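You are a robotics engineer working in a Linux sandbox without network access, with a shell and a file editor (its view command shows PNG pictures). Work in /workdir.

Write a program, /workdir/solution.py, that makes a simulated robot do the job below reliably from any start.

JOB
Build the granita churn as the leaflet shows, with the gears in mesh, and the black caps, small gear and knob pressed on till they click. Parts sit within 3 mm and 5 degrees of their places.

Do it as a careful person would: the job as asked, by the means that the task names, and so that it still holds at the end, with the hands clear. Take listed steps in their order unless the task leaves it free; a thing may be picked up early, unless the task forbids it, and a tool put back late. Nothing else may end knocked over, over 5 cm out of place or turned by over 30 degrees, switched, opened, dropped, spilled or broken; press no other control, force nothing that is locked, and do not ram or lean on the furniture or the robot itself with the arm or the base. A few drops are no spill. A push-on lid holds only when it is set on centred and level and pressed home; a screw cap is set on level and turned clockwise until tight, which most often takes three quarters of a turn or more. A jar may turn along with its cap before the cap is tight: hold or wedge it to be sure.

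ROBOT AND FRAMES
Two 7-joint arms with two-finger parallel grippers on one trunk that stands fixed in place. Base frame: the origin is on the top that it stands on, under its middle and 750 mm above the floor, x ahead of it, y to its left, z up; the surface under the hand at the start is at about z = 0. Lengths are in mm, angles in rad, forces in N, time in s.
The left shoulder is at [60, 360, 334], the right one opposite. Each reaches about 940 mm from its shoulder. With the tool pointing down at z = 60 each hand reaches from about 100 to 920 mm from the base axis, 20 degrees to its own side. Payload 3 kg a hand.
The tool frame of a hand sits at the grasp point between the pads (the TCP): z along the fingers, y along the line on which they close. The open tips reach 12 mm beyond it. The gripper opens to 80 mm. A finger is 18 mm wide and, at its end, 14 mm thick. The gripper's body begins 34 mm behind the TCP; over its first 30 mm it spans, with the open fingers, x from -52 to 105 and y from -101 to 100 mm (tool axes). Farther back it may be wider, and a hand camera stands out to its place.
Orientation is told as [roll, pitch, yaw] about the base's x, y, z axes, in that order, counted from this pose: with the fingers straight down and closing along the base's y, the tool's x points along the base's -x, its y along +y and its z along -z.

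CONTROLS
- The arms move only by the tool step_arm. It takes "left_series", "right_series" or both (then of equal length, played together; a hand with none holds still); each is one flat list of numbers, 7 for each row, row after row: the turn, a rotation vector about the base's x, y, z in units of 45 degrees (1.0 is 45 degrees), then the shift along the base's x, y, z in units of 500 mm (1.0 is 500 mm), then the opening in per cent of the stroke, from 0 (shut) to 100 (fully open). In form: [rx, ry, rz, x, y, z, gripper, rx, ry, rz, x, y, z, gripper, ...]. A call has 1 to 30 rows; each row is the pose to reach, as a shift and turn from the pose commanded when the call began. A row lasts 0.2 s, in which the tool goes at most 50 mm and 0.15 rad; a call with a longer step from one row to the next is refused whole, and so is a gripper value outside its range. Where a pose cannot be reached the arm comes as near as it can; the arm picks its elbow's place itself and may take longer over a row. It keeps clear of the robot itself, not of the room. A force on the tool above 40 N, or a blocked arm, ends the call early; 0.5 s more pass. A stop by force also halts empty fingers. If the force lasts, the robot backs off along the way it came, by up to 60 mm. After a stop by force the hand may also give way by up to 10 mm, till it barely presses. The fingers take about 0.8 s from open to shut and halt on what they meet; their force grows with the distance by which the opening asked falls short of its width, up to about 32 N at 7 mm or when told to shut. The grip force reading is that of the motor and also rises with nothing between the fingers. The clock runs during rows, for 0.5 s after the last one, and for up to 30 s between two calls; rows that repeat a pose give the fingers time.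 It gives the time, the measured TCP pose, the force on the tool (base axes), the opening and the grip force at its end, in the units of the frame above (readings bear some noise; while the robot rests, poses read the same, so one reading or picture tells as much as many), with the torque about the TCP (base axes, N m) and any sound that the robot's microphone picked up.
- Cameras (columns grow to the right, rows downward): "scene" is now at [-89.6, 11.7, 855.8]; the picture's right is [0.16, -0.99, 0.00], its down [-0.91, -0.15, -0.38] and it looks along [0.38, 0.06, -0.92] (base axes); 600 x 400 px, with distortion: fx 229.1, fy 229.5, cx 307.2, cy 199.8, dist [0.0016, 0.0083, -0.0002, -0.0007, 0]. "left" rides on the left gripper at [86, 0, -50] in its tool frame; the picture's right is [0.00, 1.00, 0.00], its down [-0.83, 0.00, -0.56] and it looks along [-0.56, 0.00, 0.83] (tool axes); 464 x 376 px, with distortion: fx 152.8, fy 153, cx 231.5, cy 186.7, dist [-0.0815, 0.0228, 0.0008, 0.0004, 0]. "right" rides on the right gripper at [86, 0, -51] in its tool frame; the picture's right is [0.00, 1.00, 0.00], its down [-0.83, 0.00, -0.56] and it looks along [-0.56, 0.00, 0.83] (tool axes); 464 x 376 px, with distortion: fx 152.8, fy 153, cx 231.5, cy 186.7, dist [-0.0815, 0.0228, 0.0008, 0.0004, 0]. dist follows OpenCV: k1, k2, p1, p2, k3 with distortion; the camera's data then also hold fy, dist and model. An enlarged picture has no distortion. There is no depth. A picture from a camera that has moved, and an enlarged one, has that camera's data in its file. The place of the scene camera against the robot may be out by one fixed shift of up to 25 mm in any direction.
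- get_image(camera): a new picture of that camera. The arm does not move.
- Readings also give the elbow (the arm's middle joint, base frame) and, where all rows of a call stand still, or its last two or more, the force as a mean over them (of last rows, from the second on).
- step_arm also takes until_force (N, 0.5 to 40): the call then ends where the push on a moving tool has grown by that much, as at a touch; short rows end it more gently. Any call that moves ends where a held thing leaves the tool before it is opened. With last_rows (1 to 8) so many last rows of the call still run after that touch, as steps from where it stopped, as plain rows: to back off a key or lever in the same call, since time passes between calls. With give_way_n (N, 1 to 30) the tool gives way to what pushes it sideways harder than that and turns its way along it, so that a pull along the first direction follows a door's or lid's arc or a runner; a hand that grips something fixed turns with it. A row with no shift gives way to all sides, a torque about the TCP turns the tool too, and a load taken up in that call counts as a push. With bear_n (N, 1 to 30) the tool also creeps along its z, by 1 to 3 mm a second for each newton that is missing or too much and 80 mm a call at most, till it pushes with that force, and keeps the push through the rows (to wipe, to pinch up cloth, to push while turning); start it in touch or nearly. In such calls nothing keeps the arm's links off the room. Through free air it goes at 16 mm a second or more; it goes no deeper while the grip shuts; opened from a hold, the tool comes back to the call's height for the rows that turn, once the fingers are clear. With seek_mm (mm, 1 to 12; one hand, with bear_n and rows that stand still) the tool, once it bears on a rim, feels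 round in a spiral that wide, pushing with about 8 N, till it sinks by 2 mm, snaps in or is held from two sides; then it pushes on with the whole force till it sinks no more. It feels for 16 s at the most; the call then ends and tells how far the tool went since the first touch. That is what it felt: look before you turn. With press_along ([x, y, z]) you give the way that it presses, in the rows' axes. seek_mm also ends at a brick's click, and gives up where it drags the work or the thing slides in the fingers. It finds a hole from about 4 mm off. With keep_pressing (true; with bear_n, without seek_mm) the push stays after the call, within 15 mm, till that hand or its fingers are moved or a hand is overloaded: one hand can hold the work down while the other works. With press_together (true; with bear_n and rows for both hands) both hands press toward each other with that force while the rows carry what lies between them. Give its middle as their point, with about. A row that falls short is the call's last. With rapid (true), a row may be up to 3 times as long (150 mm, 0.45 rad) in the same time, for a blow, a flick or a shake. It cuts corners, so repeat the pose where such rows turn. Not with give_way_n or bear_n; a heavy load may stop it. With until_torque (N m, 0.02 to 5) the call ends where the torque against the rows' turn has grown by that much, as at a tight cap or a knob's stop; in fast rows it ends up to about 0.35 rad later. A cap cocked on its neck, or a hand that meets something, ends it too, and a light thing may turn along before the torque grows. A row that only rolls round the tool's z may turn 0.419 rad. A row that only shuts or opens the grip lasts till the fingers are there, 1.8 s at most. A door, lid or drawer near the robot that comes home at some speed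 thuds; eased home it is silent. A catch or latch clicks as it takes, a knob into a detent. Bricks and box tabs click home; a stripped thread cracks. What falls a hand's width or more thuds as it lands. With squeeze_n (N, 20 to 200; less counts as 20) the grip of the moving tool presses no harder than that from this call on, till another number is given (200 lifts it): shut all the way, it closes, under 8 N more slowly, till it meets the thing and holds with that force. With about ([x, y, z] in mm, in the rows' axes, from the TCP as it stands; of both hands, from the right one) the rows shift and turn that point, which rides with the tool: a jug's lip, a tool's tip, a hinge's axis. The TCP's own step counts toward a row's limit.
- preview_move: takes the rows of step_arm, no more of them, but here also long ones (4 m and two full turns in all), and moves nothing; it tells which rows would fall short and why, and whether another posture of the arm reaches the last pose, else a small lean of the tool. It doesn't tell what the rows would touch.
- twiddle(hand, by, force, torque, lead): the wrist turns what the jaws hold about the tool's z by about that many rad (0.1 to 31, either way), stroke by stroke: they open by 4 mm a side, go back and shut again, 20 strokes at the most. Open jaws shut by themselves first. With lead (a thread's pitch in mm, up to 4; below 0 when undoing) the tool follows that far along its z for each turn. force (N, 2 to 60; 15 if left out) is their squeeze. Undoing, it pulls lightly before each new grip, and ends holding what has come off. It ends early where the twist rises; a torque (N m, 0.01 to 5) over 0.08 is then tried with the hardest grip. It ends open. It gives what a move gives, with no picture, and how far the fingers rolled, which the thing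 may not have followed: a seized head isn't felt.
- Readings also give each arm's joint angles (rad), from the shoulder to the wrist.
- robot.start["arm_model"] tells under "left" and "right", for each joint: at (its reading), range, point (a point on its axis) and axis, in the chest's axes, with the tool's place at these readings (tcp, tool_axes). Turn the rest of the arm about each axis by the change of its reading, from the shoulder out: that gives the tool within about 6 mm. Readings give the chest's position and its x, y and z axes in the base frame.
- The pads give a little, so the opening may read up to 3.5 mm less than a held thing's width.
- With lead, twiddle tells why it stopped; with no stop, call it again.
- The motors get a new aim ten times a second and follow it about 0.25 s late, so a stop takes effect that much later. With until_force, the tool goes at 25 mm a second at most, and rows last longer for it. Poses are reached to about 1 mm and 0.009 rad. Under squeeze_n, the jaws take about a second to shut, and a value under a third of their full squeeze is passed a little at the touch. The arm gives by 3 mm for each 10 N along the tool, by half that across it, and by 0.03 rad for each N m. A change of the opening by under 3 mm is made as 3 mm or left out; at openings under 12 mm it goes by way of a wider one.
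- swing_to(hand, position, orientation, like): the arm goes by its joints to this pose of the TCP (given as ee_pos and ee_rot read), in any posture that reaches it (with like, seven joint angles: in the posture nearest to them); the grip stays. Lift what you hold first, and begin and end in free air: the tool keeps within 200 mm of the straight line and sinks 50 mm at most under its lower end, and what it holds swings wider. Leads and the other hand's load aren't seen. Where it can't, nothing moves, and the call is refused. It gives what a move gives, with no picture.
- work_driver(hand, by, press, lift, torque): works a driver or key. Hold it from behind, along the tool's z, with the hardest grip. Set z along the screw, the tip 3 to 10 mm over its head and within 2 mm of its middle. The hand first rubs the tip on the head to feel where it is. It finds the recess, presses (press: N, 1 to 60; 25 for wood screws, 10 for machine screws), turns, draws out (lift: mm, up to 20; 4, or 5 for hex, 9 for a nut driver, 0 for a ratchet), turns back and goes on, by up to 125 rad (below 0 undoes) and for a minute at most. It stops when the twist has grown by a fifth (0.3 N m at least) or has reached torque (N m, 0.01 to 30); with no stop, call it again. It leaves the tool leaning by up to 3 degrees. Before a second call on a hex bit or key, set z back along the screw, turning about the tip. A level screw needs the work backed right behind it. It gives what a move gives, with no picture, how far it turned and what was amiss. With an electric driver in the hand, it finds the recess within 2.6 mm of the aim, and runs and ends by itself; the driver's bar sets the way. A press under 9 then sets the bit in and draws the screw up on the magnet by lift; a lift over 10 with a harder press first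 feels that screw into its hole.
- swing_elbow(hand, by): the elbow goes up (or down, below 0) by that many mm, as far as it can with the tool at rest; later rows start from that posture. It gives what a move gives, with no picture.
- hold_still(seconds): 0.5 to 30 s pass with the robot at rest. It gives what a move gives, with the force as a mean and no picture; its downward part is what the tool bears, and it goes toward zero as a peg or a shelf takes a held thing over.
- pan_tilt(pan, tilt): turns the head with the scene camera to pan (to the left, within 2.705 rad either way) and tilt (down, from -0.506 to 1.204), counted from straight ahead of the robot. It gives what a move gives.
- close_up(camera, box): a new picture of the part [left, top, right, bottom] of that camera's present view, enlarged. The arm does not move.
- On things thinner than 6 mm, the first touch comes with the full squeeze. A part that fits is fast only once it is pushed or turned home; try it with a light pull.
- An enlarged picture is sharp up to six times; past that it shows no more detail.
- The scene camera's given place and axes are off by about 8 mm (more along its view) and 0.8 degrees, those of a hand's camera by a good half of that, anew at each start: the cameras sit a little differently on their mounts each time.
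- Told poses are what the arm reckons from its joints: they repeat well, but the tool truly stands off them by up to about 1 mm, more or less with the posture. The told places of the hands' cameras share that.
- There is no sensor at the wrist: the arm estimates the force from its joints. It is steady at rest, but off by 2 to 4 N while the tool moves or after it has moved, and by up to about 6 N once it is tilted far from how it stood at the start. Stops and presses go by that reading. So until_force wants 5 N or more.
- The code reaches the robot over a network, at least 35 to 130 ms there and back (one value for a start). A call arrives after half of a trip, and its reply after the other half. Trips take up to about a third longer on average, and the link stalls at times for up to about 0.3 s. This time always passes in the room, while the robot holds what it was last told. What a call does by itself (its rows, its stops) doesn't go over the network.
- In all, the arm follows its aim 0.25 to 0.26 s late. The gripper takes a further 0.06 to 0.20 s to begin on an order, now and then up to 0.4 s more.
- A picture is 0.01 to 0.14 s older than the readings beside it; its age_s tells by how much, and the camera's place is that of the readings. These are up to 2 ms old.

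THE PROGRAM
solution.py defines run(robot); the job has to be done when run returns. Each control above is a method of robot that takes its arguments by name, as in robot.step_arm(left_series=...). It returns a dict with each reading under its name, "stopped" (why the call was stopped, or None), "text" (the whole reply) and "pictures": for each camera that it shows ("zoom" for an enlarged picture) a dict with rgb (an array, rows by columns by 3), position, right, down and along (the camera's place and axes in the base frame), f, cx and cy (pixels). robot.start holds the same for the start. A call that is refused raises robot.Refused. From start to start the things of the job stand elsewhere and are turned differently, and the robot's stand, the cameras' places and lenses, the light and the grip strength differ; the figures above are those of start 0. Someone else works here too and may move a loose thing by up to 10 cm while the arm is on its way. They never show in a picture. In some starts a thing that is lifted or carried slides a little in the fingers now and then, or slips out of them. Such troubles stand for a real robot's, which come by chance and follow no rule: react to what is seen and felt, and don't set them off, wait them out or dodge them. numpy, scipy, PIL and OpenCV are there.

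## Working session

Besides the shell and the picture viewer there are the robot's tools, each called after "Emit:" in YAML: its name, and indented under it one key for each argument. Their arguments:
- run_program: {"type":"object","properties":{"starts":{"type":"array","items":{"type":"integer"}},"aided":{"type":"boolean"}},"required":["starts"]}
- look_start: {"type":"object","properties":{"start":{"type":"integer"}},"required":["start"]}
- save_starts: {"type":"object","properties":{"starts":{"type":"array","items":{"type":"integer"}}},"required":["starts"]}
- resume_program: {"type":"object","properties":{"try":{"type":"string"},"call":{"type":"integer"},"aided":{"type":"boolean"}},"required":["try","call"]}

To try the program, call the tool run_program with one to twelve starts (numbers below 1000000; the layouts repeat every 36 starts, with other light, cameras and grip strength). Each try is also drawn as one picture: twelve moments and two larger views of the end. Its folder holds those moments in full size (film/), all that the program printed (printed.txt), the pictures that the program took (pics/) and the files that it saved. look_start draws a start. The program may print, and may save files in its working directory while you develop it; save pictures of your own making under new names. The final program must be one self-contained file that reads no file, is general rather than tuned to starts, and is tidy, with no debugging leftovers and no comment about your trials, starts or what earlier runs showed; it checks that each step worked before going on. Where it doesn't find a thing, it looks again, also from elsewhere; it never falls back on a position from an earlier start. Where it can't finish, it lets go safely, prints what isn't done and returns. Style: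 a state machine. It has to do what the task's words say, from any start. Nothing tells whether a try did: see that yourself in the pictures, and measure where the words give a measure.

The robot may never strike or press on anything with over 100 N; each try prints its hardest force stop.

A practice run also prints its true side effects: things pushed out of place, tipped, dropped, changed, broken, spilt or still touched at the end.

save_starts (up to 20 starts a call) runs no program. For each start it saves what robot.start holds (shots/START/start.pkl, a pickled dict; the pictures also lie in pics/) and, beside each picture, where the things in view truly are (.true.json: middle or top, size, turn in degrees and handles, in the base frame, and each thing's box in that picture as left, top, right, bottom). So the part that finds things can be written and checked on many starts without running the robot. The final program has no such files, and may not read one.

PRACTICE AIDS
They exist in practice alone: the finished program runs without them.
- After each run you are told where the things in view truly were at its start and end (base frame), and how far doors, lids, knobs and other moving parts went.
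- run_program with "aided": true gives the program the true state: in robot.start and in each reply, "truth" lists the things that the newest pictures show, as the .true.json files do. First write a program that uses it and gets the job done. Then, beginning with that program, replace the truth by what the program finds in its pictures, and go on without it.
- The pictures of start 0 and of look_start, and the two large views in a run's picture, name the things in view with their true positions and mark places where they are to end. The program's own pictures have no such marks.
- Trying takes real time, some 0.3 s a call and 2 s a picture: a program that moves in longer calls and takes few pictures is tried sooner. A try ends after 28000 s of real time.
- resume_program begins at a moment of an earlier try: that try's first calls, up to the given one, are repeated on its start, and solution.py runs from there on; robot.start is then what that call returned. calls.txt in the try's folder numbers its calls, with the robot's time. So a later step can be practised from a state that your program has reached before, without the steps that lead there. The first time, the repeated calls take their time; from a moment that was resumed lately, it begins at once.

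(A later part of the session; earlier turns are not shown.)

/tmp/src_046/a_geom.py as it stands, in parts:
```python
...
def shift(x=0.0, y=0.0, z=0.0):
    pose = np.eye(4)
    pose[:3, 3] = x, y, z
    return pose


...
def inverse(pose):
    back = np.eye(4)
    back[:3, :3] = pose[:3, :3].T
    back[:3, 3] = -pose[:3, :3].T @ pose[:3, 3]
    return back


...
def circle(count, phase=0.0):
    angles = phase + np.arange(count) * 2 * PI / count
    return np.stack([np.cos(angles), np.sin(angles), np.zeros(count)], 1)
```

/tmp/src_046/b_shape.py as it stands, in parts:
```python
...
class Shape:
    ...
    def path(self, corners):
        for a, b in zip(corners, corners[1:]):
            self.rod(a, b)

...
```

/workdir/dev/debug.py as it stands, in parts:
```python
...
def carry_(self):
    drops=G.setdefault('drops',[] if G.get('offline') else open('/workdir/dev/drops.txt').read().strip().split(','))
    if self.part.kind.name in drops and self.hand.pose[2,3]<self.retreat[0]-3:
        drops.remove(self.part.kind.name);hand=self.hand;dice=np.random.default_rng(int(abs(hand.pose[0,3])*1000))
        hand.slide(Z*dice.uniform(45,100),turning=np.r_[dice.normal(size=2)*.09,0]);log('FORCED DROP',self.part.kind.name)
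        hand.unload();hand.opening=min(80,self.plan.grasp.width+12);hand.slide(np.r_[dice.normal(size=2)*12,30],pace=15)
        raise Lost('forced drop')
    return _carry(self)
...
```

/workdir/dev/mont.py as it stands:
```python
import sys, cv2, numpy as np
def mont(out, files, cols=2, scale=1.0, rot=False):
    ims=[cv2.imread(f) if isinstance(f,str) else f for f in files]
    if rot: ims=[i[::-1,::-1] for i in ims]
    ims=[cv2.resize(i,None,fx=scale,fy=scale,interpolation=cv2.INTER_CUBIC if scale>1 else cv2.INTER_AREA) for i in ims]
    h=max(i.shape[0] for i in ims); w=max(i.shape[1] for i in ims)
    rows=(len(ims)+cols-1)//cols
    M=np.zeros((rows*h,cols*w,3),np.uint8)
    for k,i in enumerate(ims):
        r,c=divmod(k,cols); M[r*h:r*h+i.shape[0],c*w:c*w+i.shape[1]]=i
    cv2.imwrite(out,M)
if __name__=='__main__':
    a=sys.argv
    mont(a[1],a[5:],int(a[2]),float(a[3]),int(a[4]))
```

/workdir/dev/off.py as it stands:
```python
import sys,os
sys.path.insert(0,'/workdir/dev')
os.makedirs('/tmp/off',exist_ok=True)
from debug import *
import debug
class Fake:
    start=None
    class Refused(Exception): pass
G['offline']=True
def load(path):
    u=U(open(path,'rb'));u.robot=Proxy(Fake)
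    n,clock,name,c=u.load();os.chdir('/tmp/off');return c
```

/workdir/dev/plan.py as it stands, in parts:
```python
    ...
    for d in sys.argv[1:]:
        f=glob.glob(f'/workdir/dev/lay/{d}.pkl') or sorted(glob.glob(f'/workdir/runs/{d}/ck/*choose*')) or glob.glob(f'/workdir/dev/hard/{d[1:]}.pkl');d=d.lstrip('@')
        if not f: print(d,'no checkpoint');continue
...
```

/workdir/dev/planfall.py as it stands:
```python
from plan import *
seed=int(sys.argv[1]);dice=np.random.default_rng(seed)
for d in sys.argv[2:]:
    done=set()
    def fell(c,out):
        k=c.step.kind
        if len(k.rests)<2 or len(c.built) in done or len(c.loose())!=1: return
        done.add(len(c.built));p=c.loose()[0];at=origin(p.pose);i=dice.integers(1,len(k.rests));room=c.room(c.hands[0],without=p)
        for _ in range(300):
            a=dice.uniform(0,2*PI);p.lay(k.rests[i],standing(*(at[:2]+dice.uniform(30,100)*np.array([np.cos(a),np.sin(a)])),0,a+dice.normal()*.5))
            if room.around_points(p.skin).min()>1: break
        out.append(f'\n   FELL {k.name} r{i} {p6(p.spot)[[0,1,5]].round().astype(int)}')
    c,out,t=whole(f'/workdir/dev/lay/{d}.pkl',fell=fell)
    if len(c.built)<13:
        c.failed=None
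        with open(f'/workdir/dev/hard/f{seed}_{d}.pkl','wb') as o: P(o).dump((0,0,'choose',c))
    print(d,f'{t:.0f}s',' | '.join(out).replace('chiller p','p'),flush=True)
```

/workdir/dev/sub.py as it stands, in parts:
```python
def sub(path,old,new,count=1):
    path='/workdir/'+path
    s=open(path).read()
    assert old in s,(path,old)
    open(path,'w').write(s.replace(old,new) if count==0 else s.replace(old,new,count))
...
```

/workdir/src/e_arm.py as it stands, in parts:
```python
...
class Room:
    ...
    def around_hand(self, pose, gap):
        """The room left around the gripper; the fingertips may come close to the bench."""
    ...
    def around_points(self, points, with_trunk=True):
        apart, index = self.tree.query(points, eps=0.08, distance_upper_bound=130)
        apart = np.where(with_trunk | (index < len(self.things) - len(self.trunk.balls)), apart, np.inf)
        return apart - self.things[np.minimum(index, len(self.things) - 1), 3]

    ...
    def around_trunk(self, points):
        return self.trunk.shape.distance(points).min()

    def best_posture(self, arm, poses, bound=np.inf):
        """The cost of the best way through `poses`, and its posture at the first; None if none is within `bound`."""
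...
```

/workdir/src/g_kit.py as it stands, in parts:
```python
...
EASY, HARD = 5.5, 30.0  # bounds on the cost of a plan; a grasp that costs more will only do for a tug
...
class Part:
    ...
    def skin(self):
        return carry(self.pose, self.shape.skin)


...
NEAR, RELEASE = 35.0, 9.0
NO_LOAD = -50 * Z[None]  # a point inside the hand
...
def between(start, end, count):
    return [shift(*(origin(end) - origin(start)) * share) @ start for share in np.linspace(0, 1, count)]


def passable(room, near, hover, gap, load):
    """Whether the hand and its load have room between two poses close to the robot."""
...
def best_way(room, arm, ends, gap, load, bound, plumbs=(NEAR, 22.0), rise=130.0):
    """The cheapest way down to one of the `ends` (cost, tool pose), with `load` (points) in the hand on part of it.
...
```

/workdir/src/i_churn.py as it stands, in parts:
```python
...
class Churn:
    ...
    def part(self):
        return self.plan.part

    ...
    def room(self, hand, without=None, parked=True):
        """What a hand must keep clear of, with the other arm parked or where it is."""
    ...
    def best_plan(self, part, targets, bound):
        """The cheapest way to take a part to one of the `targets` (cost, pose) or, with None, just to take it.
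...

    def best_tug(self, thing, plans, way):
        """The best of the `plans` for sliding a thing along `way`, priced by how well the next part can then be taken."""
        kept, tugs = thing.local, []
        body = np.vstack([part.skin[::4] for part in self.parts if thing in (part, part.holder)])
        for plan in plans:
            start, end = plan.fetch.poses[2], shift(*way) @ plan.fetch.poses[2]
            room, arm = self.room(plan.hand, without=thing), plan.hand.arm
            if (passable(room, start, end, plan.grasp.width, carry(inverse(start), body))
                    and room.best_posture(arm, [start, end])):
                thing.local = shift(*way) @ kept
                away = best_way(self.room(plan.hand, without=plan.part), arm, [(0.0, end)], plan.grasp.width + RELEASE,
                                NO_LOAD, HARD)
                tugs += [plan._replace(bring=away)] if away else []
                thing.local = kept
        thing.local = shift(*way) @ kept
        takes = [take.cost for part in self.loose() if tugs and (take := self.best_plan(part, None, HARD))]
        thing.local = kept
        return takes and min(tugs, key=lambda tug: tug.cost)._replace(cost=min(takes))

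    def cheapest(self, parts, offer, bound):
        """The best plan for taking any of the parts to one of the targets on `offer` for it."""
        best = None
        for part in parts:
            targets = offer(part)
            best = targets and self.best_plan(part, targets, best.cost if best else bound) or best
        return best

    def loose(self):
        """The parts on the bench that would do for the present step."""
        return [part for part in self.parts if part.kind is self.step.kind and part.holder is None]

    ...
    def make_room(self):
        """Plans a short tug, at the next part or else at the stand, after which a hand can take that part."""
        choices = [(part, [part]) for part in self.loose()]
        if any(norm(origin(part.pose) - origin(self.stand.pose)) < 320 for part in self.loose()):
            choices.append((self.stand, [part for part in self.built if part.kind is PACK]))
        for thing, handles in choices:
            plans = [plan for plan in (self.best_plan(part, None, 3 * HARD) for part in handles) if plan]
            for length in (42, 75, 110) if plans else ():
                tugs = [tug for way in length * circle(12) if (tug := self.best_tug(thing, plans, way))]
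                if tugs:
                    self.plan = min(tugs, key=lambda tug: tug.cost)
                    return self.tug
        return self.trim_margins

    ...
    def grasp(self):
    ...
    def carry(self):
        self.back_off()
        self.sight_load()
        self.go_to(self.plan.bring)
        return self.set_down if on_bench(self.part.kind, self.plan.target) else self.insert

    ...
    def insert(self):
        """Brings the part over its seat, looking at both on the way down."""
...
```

```bash
cd /workdir && cat > /tmp/e5.py <<'EOF'
import sys;sys.path.insert(0,'/workdir/dev')
from sub import *
G='src/g_kit.py';C='src/i_churn.py';A='src/e_arm.py'
between(C,'    def best_tug(','    def cheapest(','''    def tug_holds(self, part, count):
        """Up to `count` different plans for taking hold of a part that is to be tugged."""
        kept, plans = self.barred, []
        while len(plans) < count and (plan := self.best_plan(part, None, 3 * HARD)):
            plans.append(plan)
            self.barred = self.barred + [(hand.name, plan.fetch.poses[-1]) for hand in self.hands]
        self.barred = kept
        return plans

    def best_tug(self, thing, plans, way):
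        """The first of the `plans` that will slide a thing along `way`, priced by how well the next part can then be taken."""
        body = np.vstack([part.skin[::4] for part in self.parts if thing in (part, part.holder)])
        rooms, kept = {hand: self.room(hand, without=thing) for hand in self.hands}, thing.local
        for plan in plans:
            start, end, hand = plan.fetch.poses[2], shift(*way) @ plan.fetch.poses[2], plan.hand
            if (passable(rooms[hand], start, end, plan.grasp.width, carry(inverse(start), body))
                    and rooms[hand].best_posture(hand.arm, [start, end])):
                thing.local = shift(*way) @ kept
                away = best_way(self.room(hand, without=plan.part), hand.arm, [(0.0, end)], plan.grasp.width + RELEASE,
                                NO_LOAD, HARD)
                takes = [take.cost for part in self.loose() if away and (take := self.best_plan(part, None, HARD))]
                thing.local = kept
                if away:
                    return takes and plan._replace(cost=min(takes), bring=away)

''')
sub(C,"            plans = [plan for plan in (self.best_plan(part, None, 3 * HARD) for part in handles) if plan]\n",
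"            plans = [plan for part in handles for plan in self.tug_holds(part, 1 if part.holder else 10)]\n            plans.sort(key=lambda plan: plan.cost)\n")
EOF
python3 /tmp/e5.py && cd dev && timeout 500 python3 plan.py @f1_20 2>&1 | cut -c1-300; cat /tmp/pf1.txt /tmp/pf2.txt | cut -c1-250
```

```text
f1_20 7s TRIM chiller pack 2s | TRIM chiller pack 2s | TRIM chiller pack 2s
0 2s 
   FELL pack r2 [128 270  38] | TRIM pack 0s | TRIM pack 0s | TRIM pack 0s
/workdir/dev/plan.py:8: UserWarning: Gimbal lock detected. Setting third angle to zero since it is not possible to uniquely determine all angles.
  try: r=c.choose()
16 8s p r c4.7 g1.7 w20 l11/11 3s | 
   FELL pack r2 [186 413  38] | TRIM pack 0s | TRIM pack 0s | TRIM pack 0s
```

```bash
cd /workdir/dev && pkill -f planfall; sed -i 's/            if room.around_points(p.skin).min()>1: break/            if room.around_points(p.skin,False).min()>1 and room.around_trunk(p.skin)>0.5: break/' planfall.py && cat > why4.py <<'EOF'
from plan import *
for d in sys.argv[1:]:
  c=load(f'/workdir/dev/hard/{d}.pkl')
  for part in c.loose():
   for pl in c.tug_holds(part,10):
    print(d,part.kind.name,p6(part.spot).round(),pl.hand.name,round(pl.cost),pl.grasp.width,p6(pl.fetch.poses[2]@POINTING_DOWN).round())
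    room=c.room(pl.hand,without=part);body=part.skin[::4];start=pl.fetch.poses[2]
    for L in (42,75):
      txt=''
      for way in L*circle(12):
        end=shift(*way)@start;ps=between(start,end,13);passed=np.vstack([carry(q@inverse(start),body) for q in ps[4::2]])
        txt+=f' t{room.around_trunk(passed):.0f},p{min(99,room.around_points(passed,False).min()):.0f},h{min(room.around_hand(q,pl.grasp.width) for q in ps):.0f}'+('+' if room.best_posture(pl.hand.arm,[start,end]) else '-')
      print(L,txt)
EOF
python3 why4.py f1_20
```

```text
f1_20 chiller pack [ 162.  332.    0.    0.    0. -176.] right 11 66 [199. 335.  16.   0.  49.   4.]
42  t-5,p99,h-4- t-6,p99,h-7- t-11,p99,h3- t-16,p99,h6- t-16,p99,h-8- t-16,p99,h-11+ t-16,p99,h-11+ t-16,p99,h-11+ t-16,p99,h-1+ t-16,p99,h6- t-10,p99,h3- t-6,p93,h-4+
75  t6,p74,h-19- t3,p57,h-29- t-5,p64,h-18- t-16,p99,h-14- t-16,p99,h-11- t-16,p99,h-11+ t-16,p99,h-19+ t-16,p99,h-13+ t-16,p99,h-5- t-13,p91,h-17- t-2,p78,h-27- t4,p60,h-25-
f1_20 chiller pack [ 162.  332.    0.    0.    0. -176.] right 12 66 [ 199.  335.   16.    0.  -32. -176.]
42  t-5,p99,h7+ t-6,p99,h8+ t-11,p99,h8+ t-16,p99,h8+ t-16,p99,h-4- t-16,p99,h-15+ t-16,p99,h-14+ t-16,p99,h-10+ t-16,p99,h-0+ t-16,p99,h8+ t-10,p99,h8+ t-6,p93,h8+
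75  t6,p74,h-11+ t3,p57,h-16- t-5,p64,h-2- t-16,p99,h-2- t-16,p99,h-11- t-16,p99,h-20- t-16,p99,h-24- t-16,p99,h-22- t-16,p99,h-5+ t-13,p91,h5+ t-2,p78,h-1- t4,p60,h-13-
f1_20 chiller pack [ 162.  332.    0.    0.    0. -176.] right 12 66 [ 199.  335.   16.    0.  -23. -176.]
42  t-5,p99,h4+ t-6,p99,h4+ t-11,p99,h4+ t-16,p99,h3- t-16,p99,h-12- t-16,p99,h-16- t-16,p99,h-15- t-16,p99,h-15- t-16,p99,h-4+ t-16,p99,h4+ t-10,p99,h4+ t-6,p93,h4+
75  t6,p74,h-6+ t3,p57,h-6+ t-5,p64,h0- t-16,p99,h-1- t-16,p99,h-15- t-16,p99,h-24- t-16,p99,h-32- t-16,p99,h-24- t-16,p99,h-8+ t-13,p91,h4+ t-2,p78,h-0+ t4,p60,h-4+
f1_20 chiller pack [ 162.  332.    0.    0.    0. -176.] right 50 0.0 [199. 335.  34.  -0.  52.   4.]
42  t-5,p99,h-6- t-6,p99,h-9- t-11,p99,h-0- t-16,p99,h10- t-16,p99,h-5- t-16,p99,h-12+ t-16,p99,h-12+ t-16,p99,h-10+ t-16,p99,h2+ t-16,p99,h10+ t-10,p99,h5- t-6,p93,h-6+
75  t6,p74,h-20- t3,p57,h-28- t-5,p64,h-15- t-16,p99,h-9- t-16,p99,h-11- t-16,p99,h-11+ t-16,p99,h-19+ t-16,p99,h-13+ t-16,p99,h2- t-13,p91,h-11- t-2,p78,h-23- t4,p60,h-24-
f1_20 chiller pack [ 162.  332.    0.    0.    0. -176.] right 52 0.0 [197. 332.  34.  -0.  52. -56.]
42  t-5,p99,h-16- t-6,p99,h-8- t-11,p99,h5- t-16,p99,h-10+ t-16,p99,h-19+ t-16,p99,h-18+ t-16,p99,h-12+ t-16,p99,h-10+ t-16,p99,h2+ t-16,p99,h8+ t-10,p99,h2- t-6,p93,h-13-
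75  t6,p74,h-31- t3,p57,h-16- t-5,p64,h1- t-16,p99,h-20+ t-16,p99,h-24- t-16,p99,h-24- t-16,p99,h-20+ t-16,p99,h-12+ t-16,p99,h3+ t-13,p91,h-3+ t-2,p78,h-17- t4,p60,h-30-
```

```bash
cd /workdir/dev && sed -i 's/hand.slide(Z\*dice.uniform(45,100),turning=np.r_\[dice.normal(size=2)\*.09,0\])/hand.slide(Z*dice.uniform(70,110),turning=np.r_[dice.normal(size=2)*.12,0])/' debug.py && echo "chiller pack,chiller pack,can,paddle,lid,cap,small gear,large gear" > drops.txt && (timeout 1500 python3 planfall.py 2 0 1 2 3 4 5 6 7 8 9 10 11 12 13 14 15 > /tmp/pf1.txt 2>&1 &) ; cd ..
```

```text
(no output)
```

Emit:
run_program:
  starts: [182,183,185,186,187,188,189]
  aided: true

```text
start 182: the program ran to its end; ended at 606 s after 366 calls; force stops 1, the hardest at 40 N; side effects: none; picture: runs/047_start182/film.png
truly, at the start (base frame, mm): churn stand middle [355.0, -149.0, 82.0], turned -89.0 degrees; chiller pack middle [583.0, 131.0, 47.0], turned -162.0 degrees; chiller pack middle [252.0, 112.0, 47.0], turned -174.0 degrees; chiller pack middle [503.0, -194.0, 47.0], turned -83.0 degrees; chiller pack middle [491.0, -90.0, 47.0], turned -114.0 degrees; freezing can middle [366.0, 80.0, 53.0], turned 109.0 degrees; churn paddle middle [362.0, -325.0, 75.0], turned -174.0 degrees; can lid middle [151.0, 10.0, 14.0], turned 65.0 degrees; gear bridge middle [140.0, -188.0, 13.0], turned -116.0 degrees; large gear middle [380.0, -441.0, 13.0], turned -98.0 degrees; locking cap middle [244.0, -215.0, 9.0], turned 105.0 degrees; locking cap middle [288.0, -333.0, 9.0], turned -85.0 degrees; small gear middle [260.0, -534.0, 11.0], turned -143.0 degrees; crank knob middle [271.0, -458.0, 9.0], turned -35.0 degrees; leaflet middle [632.0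, -129.0, 133.0], turned -90.0 degrees; granita pot middle [280.0, -715.0, 28.0], turned -90.0 degrees
truly, at the end (base frame, mm): churn stand middle [355.0, -149.0, 82.0], turned -89.0 degrees; chiller pack middle [357.0, -204.0, 59.0], turned -179.0 degrees; chiller pack middle [299.0, -150.0, 59.0], turned 91.0 degrees; chiller pack middle [411.0, -148.0, 59.0], turned -89.0 degrees; chiller pack middle [500.0, -440.0, 10.0], turned -60.0 degrees; freezing can middle [366.0, 80.0, 53.0], turned 109.0 degrees; churn paddle middle [362.0, -325.0, 75.0], turned -174.0 degrees; can lid middle [151.0, 10.0, 14.0], turned 65.0 degrees; gear bridge middle [140.0, -188.0, 13.0], turned -116.0 degrees; large gear middle [380.0, -441.0, 13.0], turned -98.0 degrees; locking cap middle [244.0, -215.0, 9.0], turned 105.0 degrees; locking cap middle [288.0, -333.0, 9.0], turned -85.0 degrees; small gear middle [260.0, -534.0, 11.0], turned -143.0 degrees; crank knob middle [271.0, -458.0, 9.0], turned -35.0 degrees
carry: forced drop
carry: forced drop
trim_margins: there is no clear way to take the chiller pack
trim_margins: there is no clear way to take the chiller pack
trim_margins: there is no clear way to take the chiller pack
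Not done: chiller pack, can, paddle, lid, bridge, cap, cap, small gear, large gear, knob
real 490 cpu 129 MB 817

start 183: the program ran to its end; ended at 1460 s after 1023 calls; force stops 0; side effects: none; picture: runs/047_start183/film.png
truly, at the start (base frame, mm): churn stand middle [436.0, -65.0, 82.0], turned 92.0 degrees; chiller pack middle [195.0, -202.0, 47.0], turned -117.0 degrees; chiller pack middle [441.0, 244.0, 47.0], turned 119.0 degrees; chiller pack middle [482.0, 113.0, 47.0], turned -91.0 degrees; chiller pack middle [162.0, 228.0, 47.0], turned 171.0 degrees; freezing can middle [405.0, 110.0, 53.0], turned -87.0 degrees; churn paddle middle [450.0, -308.0, 75.0], turned -38.0 degrees; can lid middle [179.0, 139.0, 14.0], turned 80.0 degrees; gear bridge middle [234.0, 9.0, 13.0], turned 21.0 degrees; large gear middle [332.0, -331.0, 13.0], turned 40.0 degrees; locking cap middle [235.0, -271.0, 9.0], turned -131.0 degrees; locking cap middle [81.0, -233.0, 9.0], turned -87.0 degrees; small gear middle [250.0, -213.0, 11.0], turned -88.0 degrees; crank knob middle [214.0, -126.0, 9.0], turned 100.0 degrees; leaflet middle [632.0, -80.0, 133.0], turned -90.0 degrees; granita pot middle [280.0, -665.0, 28.0], turned -90.0 degrees
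truly, at the end (base frame, mm): churn stand middle [436.0, -65.0, 82.0], turned 92.0 degrees; chiller pack middle [491.0, -62.0, 59.0], turned -88.0 degrees; chiller pack middle [437.0, -121.0, 59.0], turned 2.0 degrees; chiller pack middle [380.0, -67.0, 59.0], turned -88.0 degrees; chiller pack middle [434.0, -8.0, 59.0], turned -178.0 degrees; freezing can middle [437.0, -65.0, 65.0], turned 60.0 degrees; churn paddle middle [436.0, -65.0, 91.0], turned -88.0 degrees; can lid middle [436.0, -65.0, 124.0], turned -85.0 degrees; gear bridge middle [435.0, -65.0, 153.0], turned 92.0 degrees; large gear middle [433.0, -28.0, 164.0], turned 93.0 degrees; locking cap middle [432.0, 20.0, 159.0], turned -127.0 degrees; locking cap middle [438.0, -150.0, 159.0], turned -70.0 degrees; small gear middle [436.0, -65.0, 162.0], turned -30.0 degrees; crank knob middle [449.0, -27.0, 180.0], turned 79.0 degrees
carry: forced drop
carry: forced drop
/workdir/src/i_churn.py:50: UserWarning: Gimbal lock detected. Setting third angle to zero since it is not possible to uniquely determine all angles.
  state = state()
approach: the chiller pack is not where it was
carry: forced drop
carry: the left arm fell short of its pose
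carry: the left hand has lost its load
carry: forced drop
carry: forced drop
grasp: the cap is not where it was
carry: forced drop
carry: the left hand has lost its load
carry: the left hand has lost its load
The churn is built.
real 871 cpu 144 MB 885

start 185: the program ran to its end; ended at 1317 s after 898 calls; force stops 0; side effects: none; picture: runs/047_start185/film.png
truly, at the start (base frame, mm): churn stand middle [411.0, 3.0, 82.0], turned -110.0 degrees; chiller pack middle [412.0, 161.0, 47.0], turned -164.0 degrees; chiller pack middle [267.0, 331.0, 47.0], turned -34.0 degrees; chiller pack middle [184.0, 250.0, 47.0], turned -100.0 degrees; chiller pack middle [403.0, 371.0, 47.0], turned 153.0 degrees; freezing can middle [452.0, 258.0, 53.0], turned -128.0 degrees; churn paddle middle [365.0, -291.0, 75.0], turned 28.0 degrees; can lid middle [304.0, 217.0, 14.0], turned -3.0 degrees; gear bridge middle [265.0, 18.0, 13.0], turned -90.0 degrees; large gear middle [168.0, 82.0, 13.0], turned 47.0 degrees; locking cap middle [262.0, -314.0, 9.0], turned -159.0 degrees; locking cap middle [137.0, -276.0, 9.0], turned -134.0 degrees; small gear middle [81.0, -97.0, 11.0], turned 135.0 degrees; crank knob middle [256.0, -215.0, 9.0], turned -159.0 degrees; leaflet middle [632.0, 20.0, 133.0], turned -90.0 degrees; press spindle middle [425.0, 435.0, 31.0], turned -90.0 degrees
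truly, at the end (base frame, mm): churn stand middle [411.0, 4.0, 82.0], turned -110.0 degrees; chiller pack middle [432.0, 56.0, 59.0], turned -20.0 degrees; chiller pack middle [393.0, -50.0, 59.0], turned 160.0 degrees; chiller pack middle [360.0, 23.0, 59.0], turned 70.0 degrees; chiller pack middle [465.0, -15.0, 59.0], turned 70.0 degrees; freezing can middle [413.0, 3.0, 65.0], turned -91.0 degrees; churn paddle middle [413.0, 3.0, 91.0], turned 70.0 degrees; can lid middle [412.0, 4.0, 124.0], turned -52.0 degrees; gear bridge middle [412.0, 3.0, 153.0], turned -110.0 degrees; large gear middle [168.0, 82.0, 13.0], turned 47.0 degrees; locking cap middle [383.0, -76.0, 159.0], turned -6.0 degrees; locking cap middle [108.0, -264.0, 9.0], turned -134.0 degrees; small gear middle [81.0, -97.0, 11.0], turned 135.0 degrees; crank knob middle [256.0, -215.0, 9.0], turned -159.0 degrees
carry: forced drop
carry: forced drop
grasp: the right hand was stopped on its way
carry: forced drop
carry: forced drop
carry: forced drop
carry: forced drop
grasp: the left arm fell short of its pose
grasp: the cap is not where it was
tug: the left arm fell short of its pose
trim_margins: there is no clear way to take the cap
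trim_margins: there is no clear way to take the cap
trim_margins: there is no clear way to take the cap
Not done: cap, small gear, large gear, knob
real 812 cpu 155 MB 861

start 186: the program ran to its end; ended at 472 s after 310 calls; force stops 0; side effects: none; picture: runs/047_start186/film.png
truly, at the start (base frame, mm): churn stand middle [369.0, -380.0, 82.0], turned -90.0 degrees; chiller pack middle [106.0, -135.0, 47.0], turned 127.0 degrees; chiller pack middle [455.0, -60.0, 47.0], turned 160.0 degrees; chiller pack middle [350.0, -25.0, 47.0], turned -11.0 degrees; chiller pack middle [147.0, -223.0, 47.0], turned 119.0 degrees; freezing can middle [433.0, -175.0, 53.0], turned -66.0 degrees; can lid middle [253.0, -181.0, 14.0], turned 106.0 degrees; gear bridge middle [245.0, -380.0, 13.0], turned -90.0 degrees; large gear middle [487.0, -384.0, 13.0], turned -100.0 degrees; locking cap middle [155.0, -432.0, 9.0], turned -52.0 degrees; locking cap middle [331.0, -568.0, 9.0], turned -99.0 degrees; small gear middle [459.0, -568.0, 11.0], turned 6.0 degrees; crank knob middle [158.0, -298.0, 9.0], turned -62.0 degrees; press spindle middle [425.0, 35.0, 31.0], turned -90.0 degrees; handwheel middle [515.0, 60.0, 9.0], turned -90.0 degrees; spindle holder middle [425.0, 35.0, 15.0], turned -90.0 degrees
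truly, at the end (base frame, mm): churn stand middle [369.0, -380.0, 82.0], turned -90.0 degrees; chiller pack middle [106.0, -135.0, 47.0], turned 127.0 degrees; chiller pack middle [398.0, -29.0, 25.0], turned 166.0 degrees; chiller pack middle [311.0, -17.0, 47.0], turned -1.0 degrees; chiller pack middle [147.0, -223.0, 47.0], turned 119.0 degrees; freezing can middle [433.0, -175.0, 53.0], turned -66.0 degrees; churn paddle middle [96.0, -610.0, 75.0], turned -83.0 degrees; can lid middle [253.0, -181.0, 14.0], turned 106.0 degrees; gear bridge middle [245.0, -380.0, 13.0], turned -90.0 degrees; large gear middle [487.0, -384.0, 13.0], turned -100.0 degrees; locking cap middle [155.0, -432.0, 9.0], turned -52.0 degrees; locking cap middle [331.0, -568.0, 9.0], turned -99.0 degrees; small gear middle [459.0, -568.0, 11.0], turned 6.0 degrees; crank knob middle [158.0, -298.0, 9.0], turned -62.0 degrees
carry: forced drop
Not done: chiller pack, chiller pack, chiller pack, chiller pack, can, paddle, lid, bridge, cap, cap, small gear, large gear, knob
real 347 cpu 63 MB 392

start 187: the program ran to its end; ended at 1450 s after 962 calls; force stops 0; side effects: none; picture: runs/047_start187/film.png
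truly, at the start (base frame, mm): churn stand middle [354.0, -223.0, 82.0], turned -92.0 degrees; chiller pack middle [305.0, -30.0, 47.0], turned 54.0 degrees; chiller pack middle [234.0, 105.0, 47.0], turned -120.0 degrees; chiller pack middle [311.0, 176.0, 47.0], turned -5.0 degrees; chiller pack middle [512.0, 113.0, 47.0], turned -171.0 degrees; freezing can middle [408.0, 24.0, 53.0], turned -80.0 degrees; churn paddle middle [371.0, -536.0, 75.0], turned -179.0 degrees; can lid middle [103.0, -92.0, 14.0], turned -12.0 degrees; gear bridge middle [236.0, -213.0, 13.0], turned -90.0 degrees; large gear middle [128.0, -220.0, 13.0], turned 25.0 degrees; locking cap middle [347.0, -466.0, 9.0], turned -25.0 degrees; locking cap middle [129.0, -528.0, 9.0], turned -70.0 degrees; small gear middle [356.0, -356.0, 11.0], turned 61.0 degrees; crank knob middle [275.0, -412.0, 9.0], turned -9.0 degrees; leaflet middle [574.0, -187.0, 133.0], turned -90.0 degrees
truly, at the end (base frame, mm): churn stand middle [354.0, -223.0, 82.0], turned -92.0 degrees; chiller pack middle [357.0, -166.0, 59.0], turned 178.0 degrees; chiller pack middle [299.0, -221.0, 59.0], turned -92.0 degrees; chiller pack middle [354.0, -279.0, 59.0], turned 178.0 degrees; chiller pack middle [411.0, -225.0, 59.0], turned -92.0 degrees; freezing can middle [354.0, -223.0, 65.0], turned -87.0 degrees; can lid middle [355.0, -223.0, 124.0], turned -75.0 degrees; gear bridge middle [355.0, -224.0, 153.0], turned -92.0 degrees; large gear middle [354.0, -261.0, 164.0], turned -89.0 degrees; locking cap middle [352.0, -308.0, 159.0], turned -16.0 degrees; locking cap middle [357.0, -138.0, 159.0], turned 33.0 degrees; small gear middle [354.0, -224.0, 162.0], turned 145.0 degrees; crank knob middle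 [339.0, -261.0, 180.0], turned -55.0 degrees
carry: forced drop
carry: forced drop
carry: forced drop
carry: forced drop
approach: the right arm was stopped on its way
carry: the right arm found no clear way
carry: the right arm found no clear way
carry: forced drop
carry: forced drop
carry: forced drop
carry: forced drop
The churn is built.
real 933 cpu 199 MB 849

start 188: the program ran to its end; ended at 460 s after 321 calls; force stops 0; side effects: none; picture: runs/047_start188/film.png
truly, at the start (base frame, mm): churn stand middle [407.0, -56.0, 82.0], turned 165.0 degrees; chiller pack middle [343.0, 285.0, 47.0], turned -135.0 degrees; chiller pack middle [198.0, 293.0, 47.0], turned -117.0 degrees; chiller pack middle [281.0, 87.0, 47.0], turned -170.0 degrees; chiller pack middle [421.0, 243.0, 47.0], turned 91.0 degrees; freezing can middle [398.0, 119.0, 53.0], turned 107.0 degrees; churn paddle middle [465.0, -275.0, 75.0], turned -176.0 degrees; can lid middle [171.0, 140.0, 14.0], turned 63.0 degrees; gear bridge middle [171.0, -35.0, 13.0], turned 100.0 degrees; large gear middle [510.0, -377.0, 13.0], turned -93.0 degrees; locking cap middle [67.0, -241.0, 9.0], turned 105.0 degrees; locking cap middle [298.0, -490.0, 9.0], turned 112.0 degrees; small gear middle [365.0, -198.0, 11.0], turned 150.0 degrees; crank knob middle [316.0, -266.0, 9.0], turned -71.0 degrees; leaflet middle [632.0, -80.0, 133.0], turned -90.0 degrees; press spindle middle [425.0, 335.0, 31.0], turned -90.0 degrees
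truly, at the end (base frame, mm): churn stand middle [407.0, -56.0, 82.0], turned 165.0 degrees; chiller pack middle [343.0, 285.0, 47.0], turned -135.0 degrees; chiller pack middle [198.0, 293.0, 47.0], turned -117.0 degrees; chiller pack middle [199.0, 66.0, 39.0], turned -164.0 degrees; chiller pack middle [510.0, 218.0, 10.0], turned 65.0 degrees; freezing can middle [395.0, 107.0, 53.0], turned 102.0 degrees; churn paddle middle [465.0, -275.0, 75.0], turned -176.0 degrees; can lid middle [171.0, 140.0, 14.0], turned 63.0 degrees; gear bridge middle [169.0, -36.0, 13.0], turned 101.0 degrees; large gear middle [510.0, -377.0, 13.0], turned -93.0 degrees; locking cap middle [67.0, -241.0, 9.0], turned 105.0 degrees; locking cap middle [298.0, -490.0, 9.0], turned 112.0 degrees; small gear middle [365.0, -198.0, 11.0], turned 150.0 degrees; crank knob middle [316.0, -266.0, 9.0], turned -71.0 degrees
carry: forced drop
carry: forced drop
Not done: chiller pack, chiller pack, chiller pack, chiller pack, can, paddle, lid, bridge, cap, cap, small gear, large gear, knob
real 336 cpu 61 MB 383

start 189: the program ran to its end; ended at 470 s after 331 calls; force stops 0; side effects: none; picture: runs/047_start189/film.png
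truly, at the start (base frame, mm): churn stand middle [410.0, 18.0, 82.0], turned -75.0 degrees; chiller pack middle [427.0, 297.0, 47.0], turned 116.0 degrees; chiller pack middle [138.0, 34.0, 47.0], turned -134.0 degrees; chiller pack middle [388.0, 213.0, 47.0], turned -82.0 degrees; chiller pack middle [451.0, 189.0, 47.0], turned -66.0 degrees; freezing can middle [549.0, 323.0, 53.0], turned 106.0 degrees; churn paddle middle [472.0, -339.0, 75.0], turned 69.0 degrees; can lid middle [132.0, 203.0, 14.0], turned 19.0 degrees; gear bridge middle [245.0, 0.0, 13.0], turned -68.0 degrees; large gear middle [415.0, -154.0, 13.0], turned 13.0 degrees; locking cap middle [386.0, -329.0, 9.0], turned -118.0 degrees; locking cap middle [234.0, -194.0, 9.0], turned 52.0 degrees; small gear middle [232.0, -129.0, 11.0], turned 11.0 degrees; crank knob middle [88.0, -39.0, 9.0], turned -60.0 degrees; leaflet middle [622.0, 30.0, 133.0], turned -91.0 degrees; granita pot middle [280.0, -565.0, 28.0], turned -90.0 degrees
truly, at the end (base frame, mm): churn stand middle [410.0, 18.0, 82.0], turned -75.0 degrees; chiller pack middle [459.0, 223.0, 33.0], turned 21.0 degrees; chiller pack middle [138.0, 34.0, 47.0], turned -134.0 degrees; chiller pack middle [330.0, 208.0, 10.0], turned -84.0 degrees; chiller pack middle [402.0, 237.0, 21.0], turned -153.0 degrees; freezing can middle [549.0, 323.0, 53.0], turned 106.0 degrees; churn paddle middle [472.0, -339.0, 75.0], turned 69.0 degrees; can lid middle [132.0, 203.0, 14.0], turned 19.0 degrees; gear bridge middle [245.0, 0.0, 13.0], turned -68.0 degrees; large gear middle [415.0, -154.0, 13.0], turned 13.0 degrees; locking cap middle [386.0, -329.0, 9.0], turned -118.0 degrees; locking cap middle [234.0, -194.0, 9.0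], turned 52.0 degrees; small gear middle [232.0, -129.0, 11.0], turned 11.0 degrees; crank knob middle [88.0, -39.0, 9.0], turned -60.0 degrees
carry: forced drop
carry: forced drop
approach: the chiller pack is not where it was
Not done: chiller pack, chiller pack, chiller pack, chiller pack, can, paddle, lid, bridge, cap, cap, small gear, large gear, knob
real 346 cpu 64 MB 377
```

```bash
cd /workdir && for s in 186 188 189; do grep -E "FORCED|NEW|cand|identify" runs/047_start$s/log.txt | cut -c1-220 | head -14; echo; done; ls runs/047_start186/dbg | grep inspect | head -3; python3 dev/mont.py /tmp/a.png 3 1 0 $(ls runs/047_start186/dbg/*inspect* | head -3) $(ls runs/047_start188/dbg/*inspect* | sed -n 4,6p) $(ls runs/047_start189/dbg/*inspect* | tail -3)
```

```text
  43.7      cand stand [(0.71, 0, [369, -379, 90]), (0.24, 0, [340, -365, 40])]
  76.2      cand chiller pack [(0.89, 0, [146, -222, 120]), (0.88, 0, [454, -59, 160]), (0.88, 0, [349, -24, 168]), (0.86, 0, [105, -135, 128]), (0.37, 0, [126, -179, 103]), (0.32, 0, [156, -252, 106])]
  76.2      cand can [(0.84, 0, [433, -174, 0]), (0.29, 0, [33, -1, 0]), (0.17, 0, [78, 409, 0])]
  76.2      cand paddle [(0.83, 0, [97, -610, 7]), (0.4, 0, [422, -436, 11]), (0.33, 0, [319, -320, 42])]
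  76.2      cand lid [(0.97, 0, [252, -181, 0]), (0.38, 0, [440, 143, 0]), (0.36, 0, [441, 32, 0])]
  76.2      cand bridge [(0.94, 0, [244, -380, -90]), (0.5, 0, [244, -332, 90]), (0.49, 0, [244, -417, 91])]
  76.2      cand large gear [(0.75, 0, [488, -386, 165]), (0.48, 0, [106, -965, 45]), (0.43, 0, [199, -970, 45])]
  76.2      cand cap [(0.89, 0, [330, -568, 0]), (0.85, 0, [154, -431, 0]), (0.44, 0, [435, 571, 0]), (0.38, 0, [427, 228, 0])]
  76.2      cand small gear [(0.86, 0, [458, -567, 0]), (0.28, 0, [496, 73, 0]), (0.27, 0, [492, 67, 0])]
  76.2      cand knob [(0.87, 0, [157, -297, 118]), (0.58, 0, [529, 70, 130]), (0.55, 0, [503, 46, -35])]
 122.1 FORCED DROP chiller pack
 129.0      NEW chiller pack [398.0, -29.0, 25.0] 166.0 70 was [[106, -135, 47], [455, -60, 47], [350, -25, 47], [147, -223, 47]]
 129.0      NEW chiller pack [311.0, -17.0, 47.0] -1.0 0 was [[455, -60, 47], [350, -25, 47], [147, -223, 47], [398, -29, 25]]
 129.0      NEW press spindle [426.0, 38.0, 31.0] -89.0 0 was [[425, 35, 31]]

  42.1      cand stand [(0.38, 0, [408, -62, 169]), (0.34, 0, [434, -48, 45])]
  79.7      cand chiller pack [(0.97, 0, [198, 294, 63]), (0.87, 0, [421, 244, 91]), (0.86, 0, [282, 87, 11]), (0.85, 0, [344, 285, 45]), (0.36, 0, [185, 267, 64]), (0.3, 0, [231, -971, 108])]
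  79.7      cand can [(0.89, 0, [399, 119, 0]), (0.35, 0, [33, 1, 0]), (0.23, 0, [81, -296, 0])]
  79.7      cand paddle [(0.76, 0, [465, -274, 3]), (0.33, 0, [278, 386, -15]), (0.33, 0, [433, -98, -8])]
  79.7      cand lid [(0.97, 0, [172, 140, 0]), (0.41, 0, [441, 446, 0]), (0.23, 0, [48, -412, 0])]
  79.7      cand bridge [(0.86, 0, [172, -35, 100]), (0.51, 0, [178, -70, 100]), (0.49, 0, [164, 13, 100])]
  79.7      cand large gear [(0.84, 0, [511, -376, 180]), (0.57, 0, [106, -663, 90]), (0.56, 0, [106, -747, 90])]
  79.7      cand cap [(0.8, 0, [298, -489, 0]), (0.79, 0, [68, -240, 0]), (0.45, 0, [470, 587, 0]), (0.39, 0, [565, 566, 0])]
  79.7      cand small gear [(0.79, 0, [366, -197, 0]), (0.21, 0, [495, 351, 0]), (0.17, 0, [274, 466, 0])]
  79.7      cand knob [(0.83, 0, [317, -266, 106]), (0.53, 0, [534, 361, 90]), (0.44, 0, [35, -822, -23])]
 112.8      NEW spindle holder [425.0, 335.0, 15.0] -90.0 0 was []
 124.4 FORCED DROP chiller pack
 129.7      NEW chiller pack [510.0, 218.0, 10.0] 65.0 90 was [[343, 285, 47], [198, 293, 47], [281, 87, 47], [421, 243, 47]]
 129.7      NEW freezing can [395.0, 107.0, 53.0] 102.0 0 was [[398, 119, 53]]

  42.6      cand stand [(0.6, 0, [409, 16, 105]), (0.29, 0, [397, 62, 15])]
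  78.5      cand chiller pack [(0.89, 0, [427, 297, 116]), (0.89, 0, [451, 188, 113]), (0.88, 0, [138, 33, 46]), (0.85, 0, [388, 212, 99]), (0.33, 0, [134, -858, 87]), (0.29, 0, [273, -904, 98])]
  78.5      cand can [(0.82, 0, [550, 322, 0]), (0.33, 0, [34, -7, 0]), (0.2, 0, [93, 369, 0])]
  78.5      cand paddle [(0.86, 0, [472, -340, 69]), (0.35, 0, [417, 526, 39]), (0.32, 0, [381, -42, 48])]
  78.5      cand lid [(0.97, 0, [132, 203, 0]), (0.45, 0, [432, 551, 0]), (0.32, 0, [444, 433, 0])]
  78.5      cand bridge [(0.89, 0, [245, -1, -68]), (0.49, 0, [258, -32, 112]), (0.46, 0, [227, 44, 112])]
  78.5      cand large gear [(0.9, 0, [415, -155, -75]), (0.5, 0, [105, -565, 75]), (0.46, 0, [106, -649, -105])]
  78.5      cand cap [(0.87, 0, [234, -194, 0]), (0.86, 0, [386, -330, 0]), (0.5, 0, [605, 574, 0]), (0.39, 0, [604, 634, 0])]
  78.5      cand small gear [(0.83, 0, [232, -130, 0]), (0.21, 0, [492, 443, 0]), (0.2, 0, [288, 794, 0])]
  78.5      cand knob [(0.94, 0, [88, -40, 121]), (0.52, 0, [521, 476, -21]), (0.43, 0, [496, 449, -62])]
 107.4      NEW spindle holder [425.0, 435.0, 15.0] -90.0 0 was []
 118.9 FORCED DROP chiller pack
 131.2      NEW chiller pack [458.0, 222.0, 33.0] 25.0 90 was [[427, 297, 47], [138, 34, 47], [388, 213, 47], [451, 189, 47]]
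 137.8      cand chiller pack [(0.89, 0, [388, 213, 98]), (0.85, 0, [449, 188, 116]), (0.71, 2, [458, 222, -62]), (0.56, 2, [455, 176, -63]), (0.48, 2, [390, 199, -81]), (0.43, 0, [440, 230, 93]), (0.36, 2, [442, 251, 11

0159.1_015_inspect.jpg
0159.1_016_inspect.jpg
0159.1_017_inspect.jpg
```

View /tmp/a.png

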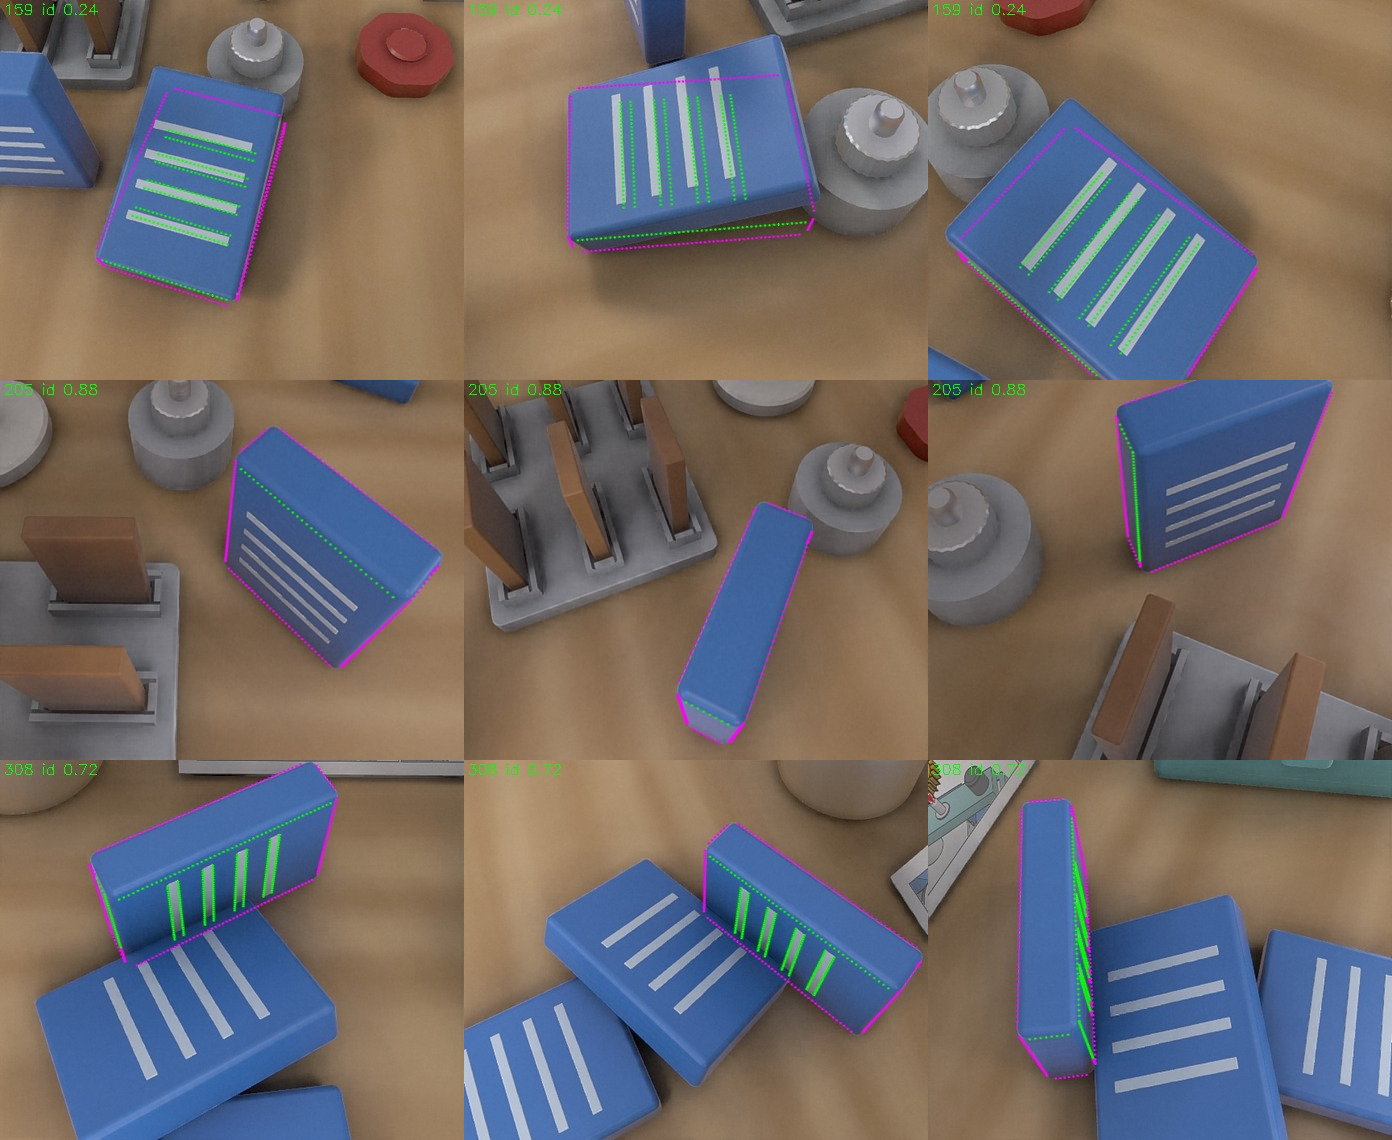

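```bash
cd /workdir && grep -E "STATE|TROUBLE|NEW|plan|stopped|cand|identify|FORCED" runs/047_start182/log.txt | cut -c1-230 | tail -42; cat /tmp/pf1.txt | cut -c1-260
```

```text
 414.5 STATE tug 3 chiller pack calls 284
 434.7    step_ r (13, [-0.0, -0.0, -39.0], 12) {'until_force': 7.0} -> [508.5, -9.0, 78.3] F [-2.1, 0.2, 0.6] gap 12.2 stopped in row 13 (right hand): TOUCH 
 443.3 STATE resume 3 chiller pack calls 296
 443.3 STATE seek 3 chiller pack calls 296
 446.0      NEW chiller pack [496.0, -13.0, 10.0] 173.0 90 was 
 453.4      cand chiller pack [(0.9, 1, [496, -13, 83]), (0.69, 0, [412, -155, 92]), (0.64, 2, [411, -159, 94]), (0.57, 0, [292, -159, 90]), (0.53, 1, [339, -248, -90]), (0.49, 2, [276, -190, 92]), (0.47, 0, [351, -212, 2])]
 453.4 STATE inspect 3 chiller pack calls 304
 469.6      identify chiller pack 3 0.88 (1, array([495.65, -13.29,   0.  ,   0.  ,   0.  ,  83.07]))
 469.6 STATE choose 3 chiller pack calls 312
 469.6 STATE make_room 3 chiller pack calls 312
 469.6 STATE trim_margins 3 chiller pack calls 312
 469.6 TROUBLE there is no clear way to take the chiller pack
 469.6 STATE recover 3 chiller pack calls 312
 469.6 STATE choose 3 chiller pack calls 312
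 469.6 STATE make_room 3 chiller pack calls 312
 469.6 STATE trim_margins 3 chiller pack calls 312
 469.6 TROUBLE there is no clear way to take the chiller pack
 469.6 STATE recover 3 chiller pack calls 312
 469.6 STATE choose 3 chiller pack calls 312
 469.6 STATE make_room 3 chiller pack calls 312
 469.6 STATE trim_margins 3 chiller pack calls 312
 469.6 TROUBLE there is no clear way to take the chiller pack
 469.6 STATE recover 3 chiller pack calls 312
 469.6 STATE choose 3 chiller pack calls 312
 469.6 STATE make_room 3 chiller pack calls 312
 469.6 STATE tug 3 chiller pack calls 312
 515.6    step_ r (13, [-0.0, -0.0, -39.0], 12) {'until_force': 7.0} -> [500.7, 21.2, 32.3] F [-2.4, 1.1, -1.0] gap 11.8 stopped in row 13 (right hand): TOUCH 
 521.2    step_ r (1, [0.0, 0.0, 0.0], 9)  -> [464.8, 42.1, 32.3] F [-3.0, 0.6, -1.1] gap 8.1 stopped in row 1 (right hand): the force on the tool passed its limit at 40 N (the readings are from after the stop) {'stops so far': '1
 523.9 STATE resume 3 chiller pack calls 324
 523.9 STATE seek 3 chiller pack calls 324
 526.8      NEW chiller pack [461.0, 7.0, 10.0] 173.0 90 was 
 533.6      cand chiller pack [(0.88, 1, [461, 7, 83]), (0.62, 0, [358, -213, 164]), (0.62, 1, [350, -248, -87]), (0.56, 0, [410, -150, 93]), (0.42, 2, [339, -248, -87]), (0.41, 2, [370, -208, -94]), (0.39, 2, [412, -166, -87])]
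 533.6 STATE inspect 3 chiller pack calls 331
 545.7      identify chiller pack 3 0.88 (1, array([461.35,   7.17,   0.  ,   0.  ,   0.  ,  82.93]))
 545.7 STATE choose 3 chiller pack calls 337
 545.7      plan chiller pack right cost 10.21 grasp 66 6.0 fetch 9.68 [461.   7.  15.   0.  11. -97.] bring 0.54 [ 501. -440.   15.    0.   11.   30.] cpu 4.5
 545.7 STATE approach 3 chiller pack calls 337
 562.2 STATE grasp 3 chiller pack calls 342
 572.7      NEW spindle holder [425.0, 285.0, 15.0] -90.0 0 was []
 572.7 STATE carry 3 chiller pack calls 349
 593.2 STATE set_down 3 chiller pack calls 356
 601.8 STATE give_up 3 chiller pack calls 363
0 2s 
   FELL pack r2 [128 270  38] | TRIM pack 0s | TRIM pack 0s | TRIM pack 0s
/workdir/dev/plan.py:8: UserWarning: Gimbal lock detected. Setting third angle to zero since it is not possible to uniquely determine all angles.
  try: r=c.choose()
1 63s 
   FELL pack r1 [  48  135 -153] | p>b1 r c9.7 g6.1 w66 l11/11 12s | p>b0 r c3.4 g0.8 w66 l36/54 1s | 
   FELL can r1 [440 198   4] | TUG can [-42.   0.] by can r g45.0 c2.6 2s | can>b0 l c4.6 g0.3 w4 l36/54 2s | can l c4.1 g2.5 w4 l0/0 2s | 
   FELL paddle r1 [ 413 -234 -167] | paddle>b0 r c9.1 g6.2 w10 l0/90 1s | bridge>b0 l c8.7 g6.8 w8 l34/34 5s | 
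   FELL cap r2 [ 229 -329  168] | cap>b1 r c4.5 g0.3 w19 l54/36 8s | cap r c3.1 g0.0 w19 l45/45 1s | 
   FELL small gear r2 [ 163 -204 -140] | small gea>b1 l c5.0 g0.3 w26 l54/36 9s | small gea l c3.2 g0.0 w16 l45/45 1s | knob>b0 r c9.1 g5.5 w18 l0/0 4s | knob r c4.4 g0.4 w18 l37/51 2s
2 84s p r c4.1 g0.7 w66 l11/11 2s | 
   FELL pack r1 [ 491  123 -164] | p>b1 r c8.2 g6.2 w66 l0/0 32s NOROUTE2 | p>b1 r c8.6 g5.5 w66 l0/0 7s | p>b0 r c6.5 g0.0 w66 l45/45 6s | 
   FELL can r1 [327 165 173] | can>b0 r c2.6 g0.3 w4 l36/54 2s | can r c4.1 g2.5 w4 l0/0 2s | 
   FELL paddle r1 [ 349 -361 -153] | paddle>b0 r c9.9 g7.4 w55 l23/67 5s | 
   FELL cap r1 [ 272 -128  104] | TUG stand [ 36. -21.] by pack l g0.7 c1.9 5s | cap r c3.6 g0.0 w19 l45/45 1s | 
   FELL small gear r1 [ 224 -581 -133] | small gea>b1 r c8.4 g6.0 w22 l11/11 4s | small gea r c1.1 g0.3 w16 l36/54 0s | knob>b0 r c9.9 g6.5 w18 l23/23 3s | knob r c1.8 g0.4 w18 l37/51 0s
```

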